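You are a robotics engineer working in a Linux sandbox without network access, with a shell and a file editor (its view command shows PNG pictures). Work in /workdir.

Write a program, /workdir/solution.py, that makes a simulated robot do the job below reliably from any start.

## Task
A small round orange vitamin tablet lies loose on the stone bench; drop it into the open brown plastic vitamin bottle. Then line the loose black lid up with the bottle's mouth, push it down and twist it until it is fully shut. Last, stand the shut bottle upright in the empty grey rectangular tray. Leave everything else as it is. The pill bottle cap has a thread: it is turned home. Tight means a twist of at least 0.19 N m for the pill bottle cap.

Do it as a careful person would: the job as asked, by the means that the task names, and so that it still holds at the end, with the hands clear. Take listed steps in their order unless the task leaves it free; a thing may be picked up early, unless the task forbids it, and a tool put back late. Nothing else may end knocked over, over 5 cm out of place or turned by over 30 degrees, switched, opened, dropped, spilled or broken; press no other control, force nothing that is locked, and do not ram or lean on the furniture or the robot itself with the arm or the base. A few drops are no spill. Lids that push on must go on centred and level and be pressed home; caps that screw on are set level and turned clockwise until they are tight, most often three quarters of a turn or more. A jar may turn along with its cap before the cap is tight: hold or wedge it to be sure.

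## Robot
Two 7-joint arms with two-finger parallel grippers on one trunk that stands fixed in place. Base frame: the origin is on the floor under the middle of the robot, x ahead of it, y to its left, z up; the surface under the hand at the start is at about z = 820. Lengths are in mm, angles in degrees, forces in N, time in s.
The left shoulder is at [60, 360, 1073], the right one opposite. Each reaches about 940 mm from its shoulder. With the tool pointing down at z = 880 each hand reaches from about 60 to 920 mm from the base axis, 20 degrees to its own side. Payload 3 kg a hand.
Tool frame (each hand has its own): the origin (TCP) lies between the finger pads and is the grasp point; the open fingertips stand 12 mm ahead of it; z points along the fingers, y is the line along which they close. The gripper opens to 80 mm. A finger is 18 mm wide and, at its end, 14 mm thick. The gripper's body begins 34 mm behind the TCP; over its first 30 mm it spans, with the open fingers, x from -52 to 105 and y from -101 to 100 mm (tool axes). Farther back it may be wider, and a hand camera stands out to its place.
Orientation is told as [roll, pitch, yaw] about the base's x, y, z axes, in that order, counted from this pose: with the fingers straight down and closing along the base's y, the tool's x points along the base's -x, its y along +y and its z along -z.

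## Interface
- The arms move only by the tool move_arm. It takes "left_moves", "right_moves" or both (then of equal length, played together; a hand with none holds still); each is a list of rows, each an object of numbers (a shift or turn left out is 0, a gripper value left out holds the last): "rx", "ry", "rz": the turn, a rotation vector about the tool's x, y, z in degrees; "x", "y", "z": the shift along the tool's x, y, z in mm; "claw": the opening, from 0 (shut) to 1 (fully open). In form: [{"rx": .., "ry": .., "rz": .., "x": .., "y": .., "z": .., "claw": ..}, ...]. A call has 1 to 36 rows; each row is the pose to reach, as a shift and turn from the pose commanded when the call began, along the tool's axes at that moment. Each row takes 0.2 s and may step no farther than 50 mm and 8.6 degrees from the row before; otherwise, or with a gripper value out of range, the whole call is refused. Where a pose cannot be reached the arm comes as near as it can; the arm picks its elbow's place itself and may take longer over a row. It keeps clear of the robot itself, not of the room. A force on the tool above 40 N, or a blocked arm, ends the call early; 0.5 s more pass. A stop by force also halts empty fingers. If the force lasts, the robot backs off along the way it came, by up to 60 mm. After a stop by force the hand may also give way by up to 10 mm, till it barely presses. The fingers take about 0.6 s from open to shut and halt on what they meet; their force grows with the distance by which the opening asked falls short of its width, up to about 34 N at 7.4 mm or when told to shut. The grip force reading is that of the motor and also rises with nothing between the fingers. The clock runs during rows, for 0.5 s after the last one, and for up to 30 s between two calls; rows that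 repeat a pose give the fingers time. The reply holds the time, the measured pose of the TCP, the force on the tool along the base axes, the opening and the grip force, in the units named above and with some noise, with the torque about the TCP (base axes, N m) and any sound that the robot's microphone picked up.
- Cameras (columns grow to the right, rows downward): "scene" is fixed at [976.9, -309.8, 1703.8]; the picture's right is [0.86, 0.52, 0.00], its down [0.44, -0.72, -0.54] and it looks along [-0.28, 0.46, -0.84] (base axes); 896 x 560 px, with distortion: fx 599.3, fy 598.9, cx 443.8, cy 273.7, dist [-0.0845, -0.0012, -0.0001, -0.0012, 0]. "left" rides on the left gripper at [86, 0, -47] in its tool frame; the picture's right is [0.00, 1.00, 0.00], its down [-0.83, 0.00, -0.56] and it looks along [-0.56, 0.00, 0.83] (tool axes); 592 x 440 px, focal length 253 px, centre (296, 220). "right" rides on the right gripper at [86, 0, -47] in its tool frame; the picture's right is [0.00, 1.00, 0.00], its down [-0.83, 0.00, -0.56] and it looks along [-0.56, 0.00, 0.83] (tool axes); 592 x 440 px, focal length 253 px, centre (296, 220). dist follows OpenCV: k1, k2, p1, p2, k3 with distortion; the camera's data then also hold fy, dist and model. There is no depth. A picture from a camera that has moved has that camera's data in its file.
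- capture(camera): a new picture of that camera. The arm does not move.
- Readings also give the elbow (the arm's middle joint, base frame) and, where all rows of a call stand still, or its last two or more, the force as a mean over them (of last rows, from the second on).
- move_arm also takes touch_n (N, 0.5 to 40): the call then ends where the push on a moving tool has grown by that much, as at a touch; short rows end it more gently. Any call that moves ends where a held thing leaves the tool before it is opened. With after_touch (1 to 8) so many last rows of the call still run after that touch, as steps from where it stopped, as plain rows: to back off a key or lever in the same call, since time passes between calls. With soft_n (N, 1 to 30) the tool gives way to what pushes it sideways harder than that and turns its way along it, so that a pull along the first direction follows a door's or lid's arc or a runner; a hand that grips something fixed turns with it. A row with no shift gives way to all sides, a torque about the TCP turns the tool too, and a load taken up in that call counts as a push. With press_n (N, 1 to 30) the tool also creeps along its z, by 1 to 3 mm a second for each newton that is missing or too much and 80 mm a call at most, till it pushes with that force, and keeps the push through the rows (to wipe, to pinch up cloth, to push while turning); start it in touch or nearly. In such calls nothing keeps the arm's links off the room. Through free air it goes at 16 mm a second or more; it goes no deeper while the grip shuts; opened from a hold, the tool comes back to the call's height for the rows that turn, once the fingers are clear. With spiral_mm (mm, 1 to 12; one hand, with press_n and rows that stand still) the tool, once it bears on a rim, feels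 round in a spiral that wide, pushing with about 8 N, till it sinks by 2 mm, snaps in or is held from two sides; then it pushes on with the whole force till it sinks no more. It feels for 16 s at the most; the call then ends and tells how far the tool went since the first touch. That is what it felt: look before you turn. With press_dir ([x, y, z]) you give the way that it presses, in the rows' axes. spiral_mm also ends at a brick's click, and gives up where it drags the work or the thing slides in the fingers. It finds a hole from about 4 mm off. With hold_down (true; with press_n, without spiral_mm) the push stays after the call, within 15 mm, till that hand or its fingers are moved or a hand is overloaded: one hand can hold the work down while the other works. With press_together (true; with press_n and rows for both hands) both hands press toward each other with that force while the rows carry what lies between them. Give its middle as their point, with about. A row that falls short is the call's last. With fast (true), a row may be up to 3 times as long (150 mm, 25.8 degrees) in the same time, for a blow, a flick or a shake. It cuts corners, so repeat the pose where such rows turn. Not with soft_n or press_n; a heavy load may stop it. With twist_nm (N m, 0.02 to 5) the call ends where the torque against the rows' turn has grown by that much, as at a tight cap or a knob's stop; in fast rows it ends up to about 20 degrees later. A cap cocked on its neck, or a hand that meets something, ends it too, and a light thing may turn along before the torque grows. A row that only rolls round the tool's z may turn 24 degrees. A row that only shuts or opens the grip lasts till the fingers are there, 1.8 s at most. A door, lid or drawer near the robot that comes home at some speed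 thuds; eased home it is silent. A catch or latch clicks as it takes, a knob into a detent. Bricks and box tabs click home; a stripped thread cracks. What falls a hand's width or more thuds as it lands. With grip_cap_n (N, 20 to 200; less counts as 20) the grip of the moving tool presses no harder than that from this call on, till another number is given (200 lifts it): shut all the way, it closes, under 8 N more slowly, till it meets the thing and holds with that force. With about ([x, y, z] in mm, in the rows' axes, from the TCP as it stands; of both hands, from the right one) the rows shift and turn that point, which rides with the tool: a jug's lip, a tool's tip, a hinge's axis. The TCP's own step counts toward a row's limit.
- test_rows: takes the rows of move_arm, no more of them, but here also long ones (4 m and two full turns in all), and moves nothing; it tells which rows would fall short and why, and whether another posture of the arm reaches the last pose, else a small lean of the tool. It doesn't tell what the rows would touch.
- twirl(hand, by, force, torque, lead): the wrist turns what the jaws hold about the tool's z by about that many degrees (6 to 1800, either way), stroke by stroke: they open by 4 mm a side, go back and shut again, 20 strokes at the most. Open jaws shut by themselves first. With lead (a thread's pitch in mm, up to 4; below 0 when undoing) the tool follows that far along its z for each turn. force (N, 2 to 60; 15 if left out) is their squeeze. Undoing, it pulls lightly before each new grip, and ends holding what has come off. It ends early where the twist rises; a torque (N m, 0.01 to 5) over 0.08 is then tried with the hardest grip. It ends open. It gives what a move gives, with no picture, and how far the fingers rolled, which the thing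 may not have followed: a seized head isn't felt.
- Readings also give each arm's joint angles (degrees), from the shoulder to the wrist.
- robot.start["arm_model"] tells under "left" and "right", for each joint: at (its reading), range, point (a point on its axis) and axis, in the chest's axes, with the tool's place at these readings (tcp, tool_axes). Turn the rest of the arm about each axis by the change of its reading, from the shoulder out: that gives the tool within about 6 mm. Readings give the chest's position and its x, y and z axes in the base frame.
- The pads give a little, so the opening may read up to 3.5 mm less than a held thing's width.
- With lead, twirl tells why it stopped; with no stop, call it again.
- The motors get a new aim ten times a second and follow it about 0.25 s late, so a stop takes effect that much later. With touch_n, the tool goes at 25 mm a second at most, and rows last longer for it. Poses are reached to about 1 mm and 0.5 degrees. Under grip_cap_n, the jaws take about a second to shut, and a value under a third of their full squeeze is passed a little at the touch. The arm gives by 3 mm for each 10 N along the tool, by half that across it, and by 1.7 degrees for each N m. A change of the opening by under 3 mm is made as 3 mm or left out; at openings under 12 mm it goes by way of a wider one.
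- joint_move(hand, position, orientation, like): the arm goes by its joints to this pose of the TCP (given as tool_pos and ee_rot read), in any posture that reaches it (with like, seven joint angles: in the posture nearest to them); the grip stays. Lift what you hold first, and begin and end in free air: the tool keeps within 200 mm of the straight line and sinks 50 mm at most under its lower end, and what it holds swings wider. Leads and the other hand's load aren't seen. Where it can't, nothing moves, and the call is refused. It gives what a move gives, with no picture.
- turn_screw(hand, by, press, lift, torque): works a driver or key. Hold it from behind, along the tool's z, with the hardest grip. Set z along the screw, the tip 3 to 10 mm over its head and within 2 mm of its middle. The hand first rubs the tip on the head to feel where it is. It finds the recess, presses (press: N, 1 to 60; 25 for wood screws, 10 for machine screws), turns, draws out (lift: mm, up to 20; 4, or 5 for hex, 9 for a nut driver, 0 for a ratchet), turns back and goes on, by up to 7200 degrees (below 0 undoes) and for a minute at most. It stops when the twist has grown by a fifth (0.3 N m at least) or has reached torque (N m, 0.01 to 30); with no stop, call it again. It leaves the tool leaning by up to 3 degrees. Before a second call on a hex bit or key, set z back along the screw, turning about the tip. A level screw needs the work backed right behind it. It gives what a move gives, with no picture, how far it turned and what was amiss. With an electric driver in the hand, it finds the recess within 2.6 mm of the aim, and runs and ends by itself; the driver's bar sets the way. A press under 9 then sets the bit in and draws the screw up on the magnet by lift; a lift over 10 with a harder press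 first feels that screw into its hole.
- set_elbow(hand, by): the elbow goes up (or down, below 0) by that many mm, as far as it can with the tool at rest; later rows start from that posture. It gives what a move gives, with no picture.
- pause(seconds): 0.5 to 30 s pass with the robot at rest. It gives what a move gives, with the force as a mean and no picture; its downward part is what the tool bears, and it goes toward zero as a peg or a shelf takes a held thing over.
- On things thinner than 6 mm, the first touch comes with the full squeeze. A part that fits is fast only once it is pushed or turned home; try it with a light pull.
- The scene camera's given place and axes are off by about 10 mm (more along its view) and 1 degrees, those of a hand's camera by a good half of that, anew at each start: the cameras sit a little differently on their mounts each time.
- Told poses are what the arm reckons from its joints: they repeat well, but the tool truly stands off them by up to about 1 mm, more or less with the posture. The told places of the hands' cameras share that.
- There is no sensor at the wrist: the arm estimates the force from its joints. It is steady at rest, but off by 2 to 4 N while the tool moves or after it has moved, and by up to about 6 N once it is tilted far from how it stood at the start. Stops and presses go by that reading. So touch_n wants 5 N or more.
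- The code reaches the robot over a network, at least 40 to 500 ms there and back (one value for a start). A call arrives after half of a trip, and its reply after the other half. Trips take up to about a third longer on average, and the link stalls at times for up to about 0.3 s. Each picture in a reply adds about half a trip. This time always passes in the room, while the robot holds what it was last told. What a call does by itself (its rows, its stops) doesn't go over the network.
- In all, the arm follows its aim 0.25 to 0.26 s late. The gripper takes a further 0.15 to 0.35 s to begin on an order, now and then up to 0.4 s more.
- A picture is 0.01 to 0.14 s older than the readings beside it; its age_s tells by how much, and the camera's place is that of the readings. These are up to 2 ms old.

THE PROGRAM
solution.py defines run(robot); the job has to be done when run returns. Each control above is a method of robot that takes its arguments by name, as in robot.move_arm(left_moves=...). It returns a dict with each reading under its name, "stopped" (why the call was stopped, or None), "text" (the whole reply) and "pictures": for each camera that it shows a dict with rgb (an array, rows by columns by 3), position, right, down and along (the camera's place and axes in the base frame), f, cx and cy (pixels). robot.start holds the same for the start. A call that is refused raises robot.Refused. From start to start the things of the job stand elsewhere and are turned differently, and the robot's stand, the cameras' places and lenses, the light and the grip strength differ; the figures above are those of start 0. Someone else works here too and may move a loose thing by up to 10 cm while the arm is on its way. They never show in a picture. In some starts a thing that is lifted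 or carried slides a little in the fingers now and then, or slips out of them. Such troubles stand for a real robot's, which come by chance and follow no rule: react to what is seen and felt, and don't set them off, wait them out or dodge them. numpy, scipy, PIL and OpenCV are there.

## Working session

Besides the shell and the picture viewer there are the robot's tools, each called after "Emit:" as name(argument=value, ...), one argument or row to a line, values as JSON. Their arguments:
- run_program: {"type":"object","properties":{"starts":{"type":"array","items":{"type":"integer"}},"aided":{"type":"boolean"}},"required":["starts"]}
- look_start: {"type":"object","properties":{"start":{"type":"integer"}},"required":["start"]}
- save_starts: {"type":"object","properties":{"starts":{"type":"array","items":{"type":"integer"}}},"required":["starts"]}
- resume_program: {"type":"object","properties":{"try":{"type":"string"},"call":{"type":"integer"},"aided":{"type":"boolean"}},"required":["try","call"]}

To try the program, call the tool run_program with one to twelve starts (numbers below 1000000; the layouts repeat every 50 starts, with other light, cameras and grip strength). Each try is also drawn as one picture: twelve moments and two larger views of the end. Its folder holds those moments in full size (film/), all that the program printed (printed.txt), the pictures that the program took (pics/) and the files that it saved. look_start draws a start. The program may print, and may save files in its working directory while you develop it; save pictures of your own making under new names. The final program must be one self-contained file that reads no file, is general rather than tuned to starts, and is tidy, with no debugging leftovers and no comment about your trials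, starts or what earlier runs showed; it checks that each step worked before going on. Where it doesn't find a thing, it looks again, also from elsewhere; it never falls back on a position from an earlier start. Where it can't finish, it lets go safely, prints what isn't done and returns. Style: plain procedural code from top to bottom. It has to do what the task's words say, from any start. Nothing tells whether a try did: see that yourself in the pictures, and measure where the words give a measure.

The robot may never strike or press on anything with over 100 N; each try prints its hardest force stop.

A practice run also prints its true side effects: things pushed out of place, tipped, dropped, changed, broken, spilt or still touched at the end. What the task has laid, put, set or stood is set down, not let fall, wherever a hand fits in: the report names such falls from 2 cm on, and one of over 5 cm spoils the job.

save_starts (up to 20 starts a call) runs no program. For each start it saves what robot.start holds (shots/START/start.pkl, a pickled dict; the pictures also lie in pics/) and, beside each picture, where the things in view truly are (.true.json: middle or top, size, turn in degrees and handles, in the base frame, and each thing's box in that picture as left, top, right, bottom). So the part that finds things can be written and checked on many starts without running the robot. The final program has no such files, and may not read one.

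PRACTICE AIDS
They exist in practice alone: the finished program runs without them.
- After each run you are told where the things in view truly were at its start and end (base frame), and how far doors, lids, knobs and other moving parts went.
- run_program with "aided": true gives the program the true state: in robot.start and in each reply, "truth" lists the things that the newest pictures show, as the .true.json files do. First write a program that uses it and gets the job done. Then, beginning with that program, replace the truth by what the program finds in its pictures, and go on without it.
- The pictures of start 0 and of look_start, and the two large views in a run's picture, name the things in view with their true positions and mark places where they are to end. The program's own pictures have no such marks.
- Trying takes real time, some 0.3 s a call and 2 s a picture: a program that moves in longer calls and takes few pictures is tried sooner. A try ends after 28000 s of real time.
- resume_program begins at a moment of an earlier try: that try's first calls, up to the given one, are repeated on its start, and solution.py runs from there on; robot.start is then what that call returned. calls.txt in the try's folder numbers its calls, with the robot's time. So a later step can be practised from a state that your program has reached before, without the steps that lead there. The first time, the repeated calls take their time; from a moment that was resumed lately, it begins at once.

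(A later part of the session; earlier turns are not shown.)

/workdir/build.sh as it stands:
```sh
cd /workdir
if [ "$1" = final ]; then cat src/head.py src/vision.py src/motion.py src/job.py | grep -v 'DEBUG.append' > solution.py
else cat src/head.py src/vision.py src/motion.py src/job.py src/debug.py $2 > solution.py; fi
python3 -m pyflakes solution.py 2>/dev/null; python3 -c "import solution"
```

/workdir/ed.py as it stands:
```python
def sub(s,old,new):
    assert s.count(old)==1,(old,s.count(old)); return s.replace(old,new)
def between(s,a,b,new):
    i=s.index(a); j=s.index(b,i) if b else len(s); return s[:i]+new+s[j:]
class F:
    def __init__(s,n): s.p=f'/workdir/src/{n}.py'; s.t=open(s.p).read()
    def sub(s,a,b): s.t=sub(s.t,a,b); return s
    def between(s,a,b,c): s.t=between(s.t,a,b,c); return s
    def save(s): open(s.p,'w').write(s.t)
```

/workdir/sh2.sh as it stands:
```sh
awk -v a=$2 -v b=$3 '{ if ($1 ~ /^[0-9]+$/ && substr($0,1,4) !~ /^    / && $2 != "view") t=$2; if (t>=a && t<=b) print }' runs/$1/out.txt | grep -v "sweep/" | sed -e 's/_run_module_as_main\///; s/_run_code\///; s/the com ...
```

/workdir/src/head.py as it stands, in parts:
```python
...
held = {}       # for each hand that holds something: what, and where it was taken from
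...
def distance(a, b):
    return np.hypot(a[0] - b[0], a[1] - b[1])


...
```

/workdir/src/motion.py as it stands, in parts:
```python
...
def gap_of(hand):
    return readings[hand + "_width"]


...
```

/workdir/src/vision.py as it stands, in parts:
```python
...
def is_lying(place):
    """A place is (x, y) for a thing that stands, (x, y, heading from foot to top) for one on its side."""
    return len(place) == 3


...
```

```bash
cd /workdir && sh sh2.sh 019_start55 575 891 200 | grep -v "^            [^b]" | awk '!(/^            b/ && $(NF-2)<0.4)' | grep -v "find tray" | uniq | awk '!(/ view / && prev ~ / view /){print} {prev=$0}' | sed 's/stand_in_tray\///g' | head -110
```

```text
261 view 81 right
            bottle [773.4 -90.5 204.6] 0.6 0.42 1
            bottle [773.7 -89.6  31.6] 0.76 0.43 1
            bottle [798.  -99.6  89.5] 0.4 0.1 1
        find bottle in 10 -> [773.7 -89.6  31.6]
>>> found [773.7 -89.6  31.6]
262  591.7 pick/home_in/travel r [787.1, -81.2, 999.0] [32. -0.] w64.0 g0.1 q[16 52 10 50 -8 78 -8] 
263  592.9 pick/home_in/travel r [788.0, -81.0, 932.7] [32.  0.] w64.0 g0.1 q[15 54 10 57 -8 70 -7] 
264 view 82 right
            bottle [772.1 -89.7  31.4] 0.58 0.38 1
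        find bottle in 1 -> [772.1 -89.7  31.4]
265  598.2 pick/home_in/travel r [786.4, -81.4, 878.3] [32. -0.] w64.0 g0.1 q[16 57  9 59 -9 65 -7] 
266 view 83 right
            bottle [773.6 -88.4  30.8] 0.41 0.43 1
            bottle [773.7 -88.6  31. ] 0.42 0.43 1
        find bottle in 1 -> None
>>> Setback: the bottle is not where it was
267  603.0 free_hands/withdraw/back_off r [786.0, -81.4, 922.8] [32. -0.] w64.0 g0.1 q[16 54 10 58 -8 69 -7] 
268  604.2 free_hands/withdraw r [786.3, -81.1, 982.9] [32. -0.] w64.0 g0.1 q[16 52 10 53 -8 76 -8] 
269  605.3 free_hands/park/travel r [786.6, -81.1, 1000.6] [32. -0.] w64.0 g0.1 q[16 52 10 50 -8 78 -8] 
270  608.5 free_hands/park/travel r [480.1, -380.8, 1119.8] [0. 0.] w80.0 g0.0 q[ -2 -24  -1 136   0  68  -3] 
272 view 84 left
            bottle [773.2 -90.5 205.7] 0.58 0.42 1
            bottle [773.6 -89.8  31.7] 0.73 0.43 1
            bottle [773.2 -90.4 205.6] 0.59 0.42 1
            bottle [ 797.9 -104.   276.1] 0.42 0.13 1
        find bottle in 10 -> [773.6 -89.8  31.7]
292  652.8 pick/home_in/travel r [787.2, -81.9, 999.8] [31. -0.] w64.0 g0.1 q[15 52 11 50 -9 79 -7] 
293  654.0 pick/home_in/travel r [787.9, -80.9, 932.6] [31.  0.] w64.0 g0.0 q[15 54 11 58 -9 69 -7] 
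294 view 94 right
            bottle [772.1 -89.7  31.2] 0.55 0.37 1
            bottle [772.1 -89.6  31. ] 0.53 0.37 1
        find bottle in 1 -> [772.1 -89.7  31.2]
295  659.5 pick/home_in/travel r [786.0, -81.5, 877.4] [32.  0.] w64.0 g0.0 q[ 15  57  10  60 -10  64  -7] 
296 view 95 right
        find bottle in 1 -> None
>>> Setback: the bottle is not where it was
297  664.6 free_hands/withdraw/back_off r [786.0, -81.5, 922.7] [32.  0.] w64.0 g0.2 q[15 54 11 59 -9 68 -7] 
298  665.8 free_hands/withdraw r [785.9, -81.3, 982.8] [32.  0.] w64.0 g0.0 q[15 51 11 54 -8 75 -8] 
299  666.9 free_hands/park/travel r [785.6, -81.5, 999.9] [32.  0.] w64.0 g0.1 q[15 51 11 52 -9 77 -8] 
300  670.1 free_hands/park/travel r [480.5, -379.2, 1120.5] [-0.  0.] w80.0 g0.0 q[ -6 -24   3 136   2  68  -4] 
302 view 96 left
            bottle [773.8 -91.3 204.1] 0.53 0.41 1
            bottle [773.8 -89.8  31.7] 0.78 0.42 1
            bottle [773.4 -90.6 206.7] 0.57 0.41 1
            bottle [ 798.6 -102.4  278.4] 0.42 0.13 1
        find bottle in 10 -> [773.8 -89.8  31.7]
322  714.4 pick/home_in/travel r [786.9, -81.5, 999.1] [32. -0.] w64.0 g0.0 q[ 14  52  14  50 -11  79  -7] 
323  715.6 pick/home_in/travel r [787.9, -80.8, 932.2] [32.  0.] w64.0 g0.1 q[ 13  54  14  57 -12  70  -6] 
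324 view 106 right
            bottle [772.2 -89.9  31.3] 0.57 0.37 1
            bottle [772.2 -89.8  31. ] 0.53 0.37 1
        find bottle in 1 -> [772.2 -89.9  31.3]
325  721.0 pick/home_in/travel r [787.1, -81.8, 878.5] [32. -0.] w64.0 g0.1 q[ 12  58  15  59 -14  65  -5] 
326 view 107 right
            bottle [773.6 -88.6  30.9] 0.41 0.43 1
            bottle [771.4 -89.8  30.6] 0.45 0.42 1
        find bottle in 1 -> [771.4 -89.8  30.6]
327  725.8 tip_up/pick/close_on r [772.3, -89.3, 874.4] [32. 24.] w64.0 g0.1 q[  5  44  17  94 -15  20  -4] 
328  728.0 tip_up/pick/close_on r [784.7, -81.3, 841.9] [32. 24.] w64.0 g0.1 q[  7  50  16  88 -15  21  -4] 
329  730.2 close_on/grasp/set_jaws r [784.8, -81.4, 842.0] [32. 24.] w41.4 g18.8 q[  7  50  16  88 -15  21  -4] 
330  733.9 tip_up r [785.2, -81.2, 892.7] [32. 24.] w41.4 g18.8 q[  6  45  17  89 -14  24  -4] 
331  737.7 tip_up r [723.8, -91.6, 893.4] [121.  -0.] w41.4 g18.8 q[ -4  47  34  84 -29  58 -84] 
332  739.4 tip_up r [724.9, -90.4, 892.5] [121.  24.] w41.4 g19.2 q[-15  56  46  78 -15  63 -96] 
333  741.9 tip_up/set_down/carry r [723.6, -91.5, 849.9] [121.  24.] w41.4 g18.5 q[-14  59  44  79 -16  60 -97] 
334  744.0 tip_up/set_down/carry r [724.5, -91.2, 842.0] [121.  24.] w41.2 g18.5 q[-14  60  44  78 -16  59 -97] ["stopped in row 8 (right hand): the force on the tool changed by as much as was asked; 
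335  745.2 tip_up/set_down/set_jaws r [723.8, -90.4, 842.1] [121.  24.] w64.2 g0.1 q[-14  60  44  78 -16  59 -97] 
336  746.6 set_down/withdraw/back_off r [732.8, -106.6, 882.8] [121.  24.] w64.2 g0.1 q[-15  57  45  77 -15  64 -98] 
337  747.9 tip_up/set_down/withdraw r [733.1, -106.6, 943.1] [121.  24.] w64.2 g0.0 q[-16  52  47  76 -13  69 -97] 
338  749.1 home_in/park/travel r [732.9, -106.8, 1000.3] [121.  24.] w64.2 g0.0 q[-16  49  48  72 -11  75 -96] 
339  753.7 home_in/park/travel r [479.5, -379.4, 1119.3] [-0.  0.] w80.0 g0.0 q[-50 -33  40 136  22  72 -22] 
340  757.5 pick/home_in/travel l [718.6, -80.8, 999.6] [-59.   8.] w64.0 g0.1 q[ 18  50  26  59 -18  68 -19] 
341  759.5 pick/home_in/travel l [718.6, -80.4, 931.8] [-59.   8.] w64.0 g0.1 q[ 18  53  25  64 -19  60 -18] 
342 view 108 left
            bottle [ 731.5 -103.1  120. ] 0.87 0.22 1
            bottle [ 731.5 -103.1  119.9] 0.87 0.22 1
            bottle [ 731.5 -103.1  119.9] 0.88 0.22 1
        find bottle in 1 -> [ 731.5 -103.1  119.9]
343  764.0 pick/home_in/travel l [720.8, -84.8, 877.1] [-59.   8.] w64.0 g0.1 q[ 19  58  23  64 -20  55 -18] 
344 view 109 left
            bottle [ 731.3 -103.2  119.5] 0.74 0.16 1
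            bottle [ 731.4 -103.2  119.5] 0.75 0.16 1
            bottle [ 731.3 -103.2  119.4] 0.74 0.16 1
        find bottle in 1 -> [ 731.4 -103.2  119.5]
345  767.4 tip_up/pick/close_on l [719.0, -82.0, 877.2] [-59.  14.] w64.0 g0.0 q[ 14  55  27  72 -21  46 -18] 
346  769.7 tip_up/pick/close_on l [723.1, -89.2, 840.7] [-59.  14.] w64.0 g0.0 q[ 16  60  26  68 -21  44 -18] 
347  772.1 close_on/grasp/set_jaws l [723.2, -89.0, 841.2] [-59.  14.] w41.2 g18.0 q[ 16  60  26  69 -21  44 -18] 
348  773.7 tip_up l [722.8, -89.2, 894.5] [-59.  14.] w35.4 g0.0 q[ 15  55  27  69 -20  48 -18] ['stopped in row 4 (left hand): the held thing left the tool; 
>>> Setback: the left hand was stopped: stopped in row 4 (left hand): the held thing left the tool; 
349  774.7 free_hands/carry l [722.8, -89.1, 894.4] [-59.  14.] w7.6 g0.1 q[ 15  55  27  69 -20  48 -18] 
>>> While putting it back: the bottle slipped out of the fingers
350  776.1 free_hands/withdraw/set_jaws l [722.8, -89.1, 894.4] [-59.  14.] w32.6 g0.0 q[ 15  55  27  69 -20  48 -18] 
351  777.5 free_hands/withdraw/back_off l [717.4, -80.0, 937.7] [-59.  14.] w32.6 g0.1 q[ 14  50  28  73 -19  50 -18] 
352  778.7 free_hands/withdraw l [716.6, -80.4, 998.1] [-59.  14.] w32.6 g0.0 q[ 14  46  29  70 -17  56 -19] 
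353  782.5 free_hands/park/travel l [480.4, 380.6, 1119.8] [0. 0.] w80.0 g0.1 q[-18 -25  13 136   6  68  -8] 
355 view 110 left
            bottle [717.4 -85.  125.7] 0.72 0.34 7
            bottle [718.  -86.4 308.6] 0.46 0.33 7
        find bottle in 10 -> [717.4 -85.  125.7]
375  822.1 home_in/park/travel r [479.6, -379.5, 1120.2] [-0.  0.] w80.0 g0.2 q[-53 -34  42 135  24  73 -23] 
376  825.9 pick/home_in/travel l [710.4, -70.3, 998.3] [-54.   0.] w64.0 g0.1 q[ 21  54  26  50 -21  80 -13] 
377  827.3 pick/home_in/travel l [708.1, -72.1, 932.8] [-54.   0.] w64.0 g0.0 q[ 20  56  25  57 -22  71 -12] 
378 view 120 left
            bottle [717.6 -85.7 124.8] 0.81 0.25 1
            bottle [716.8 -87.6 303.9] 0.4 0.24 1
            bottle [717.6 -85.7 124.8] 0.82 0.25 1
        find bottle in 1 -> [717.6 -85.7 124.8]
379  831.8 pick/home_in/travel l [709.2, -71.9, 877.0] [-54.  -0.] w64.0 g0.0 q[ 19  60  26  57 -25  67 -11] 
380 view 121 left
            bottle [717.4 -85.7 124.2] 0.72 0.2 1
```

```bash
cd /workdir && python3 - <<'EOF'
from ed import F
F('vision').sub('''            if share - least_share > margin and''','''            share += 0.1 * (distance(found, near) < 4)
            if share - least_share > margin and''').save()
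F('motion').sub('''        if hand in held and gap_of(hand) < held[hand]["gap"] - 8:''','''        if hand in held and (gap_of(hand) < held[hand]["gap"] - 8 or "left the tool" in str(stopped)):''').sub(''' and "left the tool" not in stopped:''',':').save()
F('job').sub("        return foot + 58 * axis","        return foot + (52 if is_lying(place) else 58) * axis").save()
EOF
sh build.sh
```

```text
(no output)
```

Emit:
run_program(
  starts=[58,59,60,61,62,64,65,66,67,68,69],
)

```text
start 58: the program ran to its end; ended at 243 s after 130 calls; force stops 0; side effects: none; picture: runs/020_start58/film.png
truly, at the start (base frame, mm): chewable tablet middle [837.0, -325.0, 823.0], turned -31.0 degrees; pill bottle middle [774.0, -37.0, 860.0], turned 53.0 degrees; unit2 drawer3 in tray top [772.0, 517.0, 824.0], turned 13.0 degrees; pill bottle cap middle [730.0, 130.0, 828.0], turned 90.0 degrees; drawer tray middle [772.0, 517.0, 837.0], turned 13.0 degrees
truly, at the end (base frame, mm): pill bottle middle [771.0, 518.0, 864.0], turned 36.0 degrees; pill bottle cap middle [771.0, 518.0, 899.0], turned -103.0 degrees; drawer tray middle [772.0, 517.0, 837.0], turned 13.0 degrees
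truly, parts that move: face care drawer slides from 0 (shut) to 390 (open) mm: 0 at the start, 0 to 0 on the way, 0 at the end; cosmetics fridge door turns from 0 (shut) to 110 (open) degrees: 0 at the start, 0 to 0 on the way, 0 at the end; hand care drawer slides from 0 (shut) to 390 (open) mm: 0 at the start, 0 to 0 on the way, 0 at the end; wax heat dial turns from 0 (shut) to 160 (open) degrees: 0 at the start, 0 to 0 on the way, 0 at the end; steamer switch turns from -10 (shut) to 10 (open) degrees: -10 at the start, -10 to -10 on the way, -10 at the end; foot care drawer slides from 0 (shut) to 390 (open) mm: 0 at the start, 0 to 0 on the way, 0 at the end; mask drawer slides from 0 (shut) to 390 (open) mm: 0 at the start, 0 to 0 on the way, 0 at the end; sanitiser button slides from 0 (shut) to 3 (open) mm: -0 at the start, -0 to -0 on the way, -0 at the end
243 The shut bottle stands in the tray with the tablet in it.

start 59: the program ran to its end; ended at 365 s after 205 calls; force stops 0; side effects: none; picture: runs/020_start59/film.png
truly, at the start (base frame, mm): chewable tablet middle [724.0, -382.0, 823.0], turned -146.0 degrees; pill bottle middle [803.0, -209.0, 860.0], turned 17.0 degrees; unit2 drawer3 in tray top [644.0, 360.0, 824.0], turned -45.0 degrees; pill bottle cap middle [680.0, 80.0, 828.0], turned 90.0 degrees; drawer tray middle [644.0, 360.0, 837.0], turned -45.0 degrees; wax pot middle [910.0, 100.0, 856.0], turned -90.0 degrees; wax spatula middle [910.0, 190.0, 821.0], turned 93.0 degrees; bangle middle [912.0, 302.0, 831.0], turned 90.0 degrees; ring middle [888.0, 359.0, 828.0], turned 90.0 degrees; trinket dish middle [910.0, 330.0, 829.0], turned 94.0 degrees
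truly, at the end (base frame, mm): pill bottle middle [643.0, 360.0, 864.0], turned -3.0 degrees; pill bottle cap middle [643.0, 360.0, 900.0], turned -91.0 degrees; drawer tray middle [644.0, 360.0, 837.0], turned -45.0 degrees
truly, parts that move: cosmetics fridge door turns from 0 (shut) to 110 (open) degrees: 0 at the start, 0 to 0 on the way, 0 at the end; face care drawer slides from 0 (shut) to 390 (open) mm: 0 at the start, 0 to 0 on the way, 0 at the end; steamer switch turns from -10 (shut) to 10 (open) degrees: -10 at the start, -10 to -10 on the way, -10 at the end; lipstick drawer slides from 0 (shut) to 390 (open) mm: 0 at the start, 0 to 0 on the way, 0 at the end; hand care drawer slides from 0 (shut) to 390 (open) mm: 0 at the start, 0 to 0 on the way, 0 at the end; ultrasonic start button slides from 0 (shut) to 3 (open) mm: -0 at the start, -0 to -0 on the way, -0 at the end; wax heat dial turns from 0 (shut) to 160 (open) degrees: 0 at the start, 0 to 0 on the way, 0 at the end; foot care drawer slides from 0 (shut) to 390 (open) mm: 0 at the start, 0 to 0 on the way, 0 at the end
112 ['stopped in row 5 (left hand): the held thing left the tool; the commanded pose is now the measured one']
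112 Setback: the cap slipped out of the fingers
365 The shut bottle stands in the tray with the tablet in it.

start 60: the program ran to its end; ended at 230 s after 133 calls; force stops 0; side effects: none; picture: runs/020_start60/film.png
truly, at the start (base frame, mm): chewable tablet middle [574.0, -243.0, 823.0], turned -26.0 degrees; pill bottle middle [757.0, 10.0, 860.0], turned -115.0 degrees; unit2 drawer3 in tray top [689.0, 348.0, 824.0], turned 26.0 degrees; drawer tray middle [689.0, 348.0, 837.0], turned 26.0 degrees; pill bottle cap middle [680.0, 80.0, 828.0], turned 90.0 degrees
truly, at the end (base frame, mm): pill bottle middle [690.0, 347.0, 864.0], turned -134.0 degrees; pill bottle cap middle [690.0, 347.0, 899.0], turned -102.0 degrees; drawer tray middle [689.0, 348.0, 837.0], turned 26.0 degrees
truly, parts that move: cosmetics fridge door turns from 0 (shut) to 110 (open) degrees: 0 at the start, 0 to 0 on the way, 0 at the end; face care drawer slides from 0 (shut) to 390 (open) mm: 0 at the start, 0 to 0 on the way, 0 at the end; steamer switch turns from -10 (shut) to 10 (open) degrees: -10 at the start, -10 to -10 on the way, -10 at the end; lipstick drawer slides from 0 (shut) to 390 (open) mm: 0 at the start, 0 to 0 on the way, 0 at the end; hand care drawer slides from 0 (shut) to 390 (open) mm: 0 at the start, 0 to 0 on the way, 0 at the end; ultrasonic start button slides from 0 (shut) to 3 (open) mm: -0 at the start, -0 to -0 on the way, -0 at the end; wax heat dial turns from 0 (shut) to 160 (open) degrees: 0 at the start, 0 to 0 on the way, 0 at the end; wax warmer lid turns from 0 (shut) to 105 (open) degrees: -0 at the start, -0 to -0 on the way, -0 at the end
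229 The shut bottle stands in the tray with the tablet in it.

start 61: the program ran to its end; ended at 734 s after 407 calls; force stops 0; side effects: pills tipped; pills was dropped, not set down; picture: runs/020_start61/film.png
truly, at the start (base frame, mm): chewable tablet middle [729.0, -232.0, 823.0], turned 97.0 degrees; pill bottle middle [790.0, 182.0, 860.0], turned 24.0 degrees; unit2 drawer3 in tray top [696.0, 410.0, 824.0], turned 94.0 degrees; drawer tray middle [696.0, 410.0, 837.0], turned 94.0 degrees; pill bottle cap middle [680.0, 130.0, 828.0], turned 90.0 degrees
truly, at the end (base frame, mm): pill bottle middle [-86.0, 300.0, 21.0], turned 84.0 degrees; unit2 drawer3 in tray top [696.0, 410.0, 824.0], turned 94.0 degrees; drawer tray middle [696.0, 410.0, 837.0], turned 94.0 degrees
truly, parts that move: cosmetics fridge door turns from 0 (shut) to 110 (open) degrees: 0 at the start, 0 to 0 on the way, 0 at the end; face care drawer slides from 0 (shut) to 390 (open) mm: 0 at the start, 0 to 0 on the way, 0 at the end; ultrasonic start button slides from 0 (shut) to 3 (open) mm: -0 at the start, -0 to -0 on the way, -0 at the end; hand care drawer slides from 0 (shut) to 390 (open) mm: 0 at the start, 0 to 0 on the way, 0 at the end; wax heat dial turns from 0 (shut) to 160 (open) degrees: 0 at the start, 0 to 0 on the way, 0 at the end; steamer switch turns from -10 (shut) to 10 (open) degrees: -10 at the start, -10 to -10 on the way, -10 at the end; wax warmer lid turns from 0 (shut) to 105 (open) degrees: -0 at the start, -0 to -0 on the way, -0 at the end; foot care drawer slides from 0 (shut) to 390 (open) mm: 0 at the start, 0 to 0 on the way, 0 at the end
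86 Setback: the bottle is no longer where this hand can work on it
352 Setback: the tray is not where it was
430 Setback: the tray is not where it was
506 Setback: the tray is not where it was
578 ['stopped in row 5 (left hand): the held thing left the tool; the commanded pose is now the measured one']
578 Setback: the bottle slipped out of the fingers
639 ['stopped in row 7 (left hand): the held thing left the tool; the commanded pose is now the measured one']
639 Setback: the bottle slipped out of the fingers
726 ['heard: thud, thud, thud, thud']
730 Setback: the bottle is not where it was
734 Not done: in tray

start 62: the program ran to its end; ended at 259 s after 136 calls; force stops 0; side effects: none; picture: runs/020_start62/film.png
truly, at the start (base frame, mm): chewable tablet middle [642.0, -419.0, 823.0], turned 16.0 degrees; pill bottle middle [637.0, -56.0, 860.0], turned -168.0 degrees; unit2 drawer3 in tray top [759.0, 427.0, 824.0], turned 132.0 degrees; pill bottle cap middle [730.0, 80.0, 828.0], turned 90.0 degrees
truly, at the end (base frame, mm): pill bottle middle [759.0, 427.0, 864.0], turned 163.0 degrees; unit2 drawer3 in tray top [759.0, 427.0, 824.0], turned 132.0 degrees; pill bottle cap middle [759.0, 427.0, 899.0], turned -93.0 degrees; drawer tray middle [759.0, 427.0, 837.0], turned 132.0 degrees
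truly, parts that move: face care drawer slides from 0 (shut) to 390 (open) mm: 0 at the start, 0 to 0 on the way, 0 at the end; cosmetics fridge door turns from 0 (shut) to 110 (open) degrees: 0 at the start, 0 to 0 on the way, 0 at the end; lipstick drawer slides from 0 (shut) to 390 (open) mm: 0 at the start, 0 to 0 on the way, 0 at the end; hand care drawer slides from 0 (shut) to 390 (open) mm: 0 at the start, 0 to 0 on the way, 0 at the end; wax heat dial turns from 0 (shut) to 160 (open) degrees: 0 at the start, 0 to 0 on the way, 0 at the end; foot care drawer slides from 0 (shut) to 390 (open) mm: 0 at the start, 0 to 0 on the way, 0 at the end; mask drawer slides from 0 (shut) to 390 (open) mm: 0 at the start, 0 to 0 on the way, 0 at the end; steamer switch turns from -10 (shut) to 10 (open) degrees: -10 at the start, -10 to -10 on the way, -10 at the end
258 The shut bottle stands in the tray with the tablet in it.

start 64: the program ran to its end; ended at 304 s after 163 calls; force stops 0; side effects: none; picture: runs/020_start64/film.png
truly, at the start (base frame, mm): chewable tablet middle [642.0, -53.0, 823.0], turned 6.0 degrees; pill bottle middle [803.0, -225.0, 860.0], turned -43.0 degrees; unit2 drawer3 in tray top [724.0, 367.0, 824.0], turned -55.0 degrees; pill bottle cap middle [730.0, 80.0, 828.0], turned 90.0 degrees; drawer tray middle [724.0, 367.0, 837.0], turned -55.0 degrees
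truly, at the end (base frame, mm): pill bottle middle [722.0, 369.0, 864.0], turned -74.0 degrees; unit2 drawer3 in tray top [724.0, 367.0, 824.0], turned -55.0 degrees; pill bottle cap middle [722.0, 369.0, 899.0], turned -102.0 degrees; drawer tray middle [724.0, 367.0, 837.0], turned -55.0 degrees
truly, parts that move: face care drawer slides from 0 (shut) to 390 (open) mm: 0 at the start, 0 to 0 on the way, 0 at the end; cosmetics fridge door turns from 0 (shut) to 110 (open) degrees: 0 at the start, 0 to 0 on the way, 0 at the end; lipstick drawer slides from 0 (shut) to 390 (open) mm: 0 at the start, 0 to 0 on the way, 0 at the end; hand care drawer slides from 0 (shut) to 390 (open) mm: 0 at the start, 0 to 0 on the way, 0 at the end; steamer switch turns from -10 (shut) to 10 (open) degrees: -10 at the start, -10 to -10 on the way, -10 at the end; steamer lid turns from 0 (shut) to 105 (open) degrees: -0 at the start, -0 to -0 on the way, -0 at the end; wax heat dial turns from 0 (shut) to 160 (open) degrees: 0 at the start, 0 to 0 on the way, 0 at the end; foot care drawer slides from 0 (shut) to 390 (open) mm: 0 at the start, 0 to 0 on the way, 0 at the end
95 ['heard: thud']
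216 Setback: the right hand fell short of where it was sent
219 While drawing back: the left hand fell short of where it was sent
304 The shut bottle stands in the tray with the tablet in it.

start 65: the program ran to its end; ended at 644 s after 339 calls; force stops 0; side effects: none; picture: runs/020_start65/film.png
truly, at the start (base frame, mm): chewable tablet middle [648.0, -25.0, 823.0], turned 171.0 degrees; pill bottle middle [791.0, -32.0, 860.0], turned -52.0 degrees; unit2 drawer3 in tray top [763.0, 275.0, 824.0], turned -99.0 degrees; drawer tray middle [763.0, 275.0, 837.0], turned -99.0 degrees; pill bottle cap middle [730.0, 80.0, 828.0], turned 90.0 degrees
truly, at the end (base frame, mm): pill bottle middle [762.0, 274.0, 864.0], turned 24.0 degrees; pill bottle cap middle [762.0, 274.0, 899.0], turned 4.0 degrees; drawer tray middle [763.0, 275.0, 837.0], turned -99.0 degrees
truly, parts that move: face care drawer slides from 0 (shut) to 390 (open) mm: 0 at the start, 0 to 0 on the way, 0 at the end; cosmetics fridge door turns from 0 (shut) to 110 (open) degrees: 0 at the start, 0 to 0 on the way, 0 at the end; lipstick drawer slides from 0 (shut) to 390 (open) mm: 0 at the start, 0 to 0 on the way, 0 at the end; hand care drawer slides from 0 (shut) to 390 (open) mm: 0 at the start, 0 to 0 on the way, 0 at the end; wax heat dial turns from 0 (shut) to 160 (open) degrees: 0 at the start, 0 to 0 on the way, 0 at the end; steamer switch turns from -10 (shut) to 10 (open) degrees: -10 at the start, -10 to -10 on the way, -10 at the end; wax warmer lid turns from 0 (shut) to 105 (open) degrees: -0 at the start, -0 to -0 on the way, -0 at the end; foot care drawer slides from 0 (shut) to 390 (open) mm: 0 at the start, 0 to 0 on the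 way, 0 at the end
249 Setback: the tray is not where it was
325 Setback: the tray is not where it was
399 ['stopped in row 5 (left hand): the held thing left the tool; the commanded pose is now the measured one']
399 Setback: the bottle slipped out of the fingers
549 Setback: the tray is not where it was
644 The shut bottle stands in the tray with the tablet in it.

start 66: the program ran to its end; ended at 274 s after 134 calls; force stops 0; side effects: none; picture: runs/020_start66/film.png
truly, at the start (base frame, mm): chewable tablet middle [808.0, -73.0, 823.0], turned 6.0 degrees; pill bottle middle [663.0, 49.0, 860.0], turned -153.0 degrees; unit2 drawer3 in tray top [754.0, 455.0, 824.0], turned -158.0 degrees; drawer tray middle [754.0, 455.0, 837.0], turned -158.0 degrees
truly, at the end (base frame, mm): pill bottle middle [753.0, 456.0, 864.0], turned -167.0 degrees; pill bottle cap middle [753.0, 456.0, 899.0], turned -78.0 degrees; drawer tray middle [754.0, 455.0, 837.0], turned -159.0 degrees
truly, parts that move: face care drawer slides from 0 (shut) to 390 (open) mm: 0 at the start, 0 to 0 on the way, 0 at the end; cosmetics fridge door turns from 0 (shut) to 110 (open) degrees: 0 at the start, 0 to 0 on the way, 0 at the end; lipstick drawer slides from 0 (shut) to 390 (open) mm: 0 at the start, 0 to 0 on the way, 0 at the end; hand care drawer slides from 0 (shut) to 390 (open) mm: 0 at the start, 0 to 0 on the way, 0 at the end; foot care drawer slides from 0 (shut) to 390 (open) mm: 0 at the start, 0 to 0 on the way, 0 at the end; steamer switch turns from -10 (shut) to 10 (open) degrees: -10 at the start, -10 to -10 on the way, -10 at the end; wax heat dial turns from 0 (shut) to 160 (open) degrees: 0 at the start, 0 to 0 on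 the way, 0 at the end; sanitiser button slides from 0 (shut) to 3 (open) mm: -0 at the start, -0 to -0 on the way, -0 at the end
274 The shut bottle stands in the tray with the tablet in it.

start 67: the program ran to its end; ended at 293 s after 161 calls; force stops 0; side effects: none; picture: runs/020_start67/film.png
truly, at the start (base frame, mm): chewable tablet middle [763.0, -240.0, 823.0], turned -137.0 degrees; pill bottle middle [680.0, 24.0, 860.0], turned -4.0 degrees; unit2 drawer3 in tray top [707.0, 223.0, 824.0], turned -62.0 degrees; pill bottle cap middle [680.0, 80.0, 828.0], turned 90.0 degrees; serum bottle dropper middle [910.0, -360.0, 893.0], turned -100.0 degrees; drawer tray middle [707.0, 223.0, 837.0], turned -62.0 degrees
truly, at the end (base frame, mm): pill bottle middle [707.0, 224.0, 864.0], turned -22.0 degrees; pill bottle cap middle [707.0, 224.0, 899.0], turned -91.0 degrees; drawer tray middle [707.0, 223.0, 837.0], turned -62.0 degrees
truly, parts that move: face care drawer slides from 0 (shut) to 390 (open) mm: 0 at the start, 0 to 0 on the way, 0 at the end; cosmetics fridge door turns from 0 (shut) to 110 (open) degrees: 0 at the start, 0 to 0 on the way, 0 at the end; steamer switch turns from -10 (shut) to 10 (open) degrees: -10 at the start, -10 to -10 on the way, -10 at the end; ultrasonic start button slides from 0 (shut) to 3 (open) mm: -0 at the start, -0 to -0 on the way, -0 at the end; lipstick drawer slides from 0 (shut) to 390 (open) mm: 0 at the start, 0 to 0 on the way, 0 at the end; hand care drawer slides from 0 (shut) to 390 (open) mm: 0 at the start, 0 to 0 on the way, 0 at the end; wax heat dial turns from 0 (shut) to 160 (open) degrees: 0 at the start, 0 to 0 on the way, 0 at the end; foot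 care drawer slides from 0 (shut) to 390 (open) mm: 0 at the start, 0 to 0 on the way, 0 at the end
210 Setback: the right hand fell short of where it was sent
214 While drawing back: the left hand fell short of where it was sent
293 The shut bottle stands in the tray with the tablet in it.

start 68: the program ran to its end; ended at 240 s after 150 calls; force stops 0; side effects: none; picture: runs/020_start68/film.png
truly, at the start (base frame, mm): chewable tablet middle [825.0, -343.0, 823.0], turned -25.0 degrees; pill bottle middle [719.0, -159.0, 860.0], turned -160.0 degrees; unit2 drawer3 in tray top [621.0, 305.0, 824.0], turned -172.0 degrees; pill bottle cap middle [680.0, 130.0, 828.0], turned 90.0 degrees; drawer tray middle [621.0, 305.0, 837.0], turned -172.0 degrees; serum bottle dropper middle [910.0, -310.0, 893.0], turned -100.0 degrees; wax pot middle [910.0, 150.0, 856.0], turned -90.0 degrees
truly, at the end (base frame, mm): pill bottle middle [622.0, 304.0, 864.0], turned 171.0 degrees; pill bottle cap middle [622.0, 304.0, 899.0], turned -114.0 degrees; drawer tray middle [621.0, 305.0, 837.0], turned -171.0 degrees
truly, parts that move: cosmetics fridge door turns from 0 (shut) to 110 (open) degrees: 0 at the start, 0 to 0 on the way, 0 at the end; face care drawer slides from 0 (shut) to 390 (open) mm: 0 at the start, 0 to 0 on the way, 0 at the end; ultrasonic start button slides from 0 (shut) to 3 (open) mm: -0 at the start, -0 to -0 on the way, -0 at the end; hand care drawer slides from 0 (shut) to 390 (open) mm: 0 at the start, 0 to 0 on the way, 0 at the end; wax heat dial turns from 0 (shut) to 160 (open) degrees: 0 at the start, 0 to 0 on the way, 0 at the end; steamer switch turns from -10 (shut) to 10 (open) degrees: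 -10 at the start, -10 to -10 on the way, -10 at the end; steamer lid turns from 0 (shut) to 105 (open) degrees: -0 at the start, -0 to -0 on the way, -0 at the end; lipstick drawer slides from 0 (shut) to 390 (open) mm: 0 at the start, 0 to 0 on the way, 0 at the end
240 The shut bottle stands in the tray with the tablet in it.

start 69: the program ran to its end; ended at 230 s after 135 calls; force stops 0; side effects: none; picture: runs/020_start69/film.png
truly, at the start (base frame, mm): chewable tablet middle [612.0, -136.0, 823.0], turned 76.0 degrees; pill bottle middle [723.0, -129.0, 860.0], turned 83.0 degrees; unit2 drawer3 in tray top [656.0, 251.0, 824.0], turned 84.0 degrees; drawer tray middle [656.0, 251.0, 837.0], turned 84.0 degrees; pill bottle cap middle [680.0, 30.0, 828.0], turned 90.0 degrees
truly, at the end (base frame, mm): pill bottle middle [656.0, 250.0, 864.0], turned 68.0 degrees; pill bottle cap middle [656.0, 250.0, 899.0], turned -98.0 degrees; drawer tray middle [656.0, 251.0, 837.0], turned 84.0 degrees
truly, parts that move: face care drawer slides from 0 (shut) to 390 (open) mm: 0 at the start, 0 to 0 on the way, 0 at the end; cosmetics fridge door turns from 0 (shut) to 110 (open) degrees: 0 at the start, 0 to 0 on the way, 0 at the end; hand care drawer slides from 0 (shut) to 390 (open) mm: 0 at the start, 0 to 0 on the way, 0 at the end; steamer switch turns from -10 (shut) to 10 (open) degrees: -10 at the start, -10 to -10 on the way, -10 at the end; lipstick drawer slides from 0 (shut) to 390 (open) mm: 0 at the start, 0 to 0 on the way, 0 at the end; ultrasonic start button slides from 0 (shut) to 3 (open) mm: -0 at the start, -0 to -0 on the way, -0 at the end; wax heat dial turns from 0 (shut) to 160 (open) degrees: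 0 at the start, 0 to 0 on the way, 0 at the end; steamer lid turns from 0 (shut) to 105 (open) degrees: -0 at the start, -0 to -0 on the way, -0 at the end
229 The shut bottle stands in the tray with the tablet in it.
```

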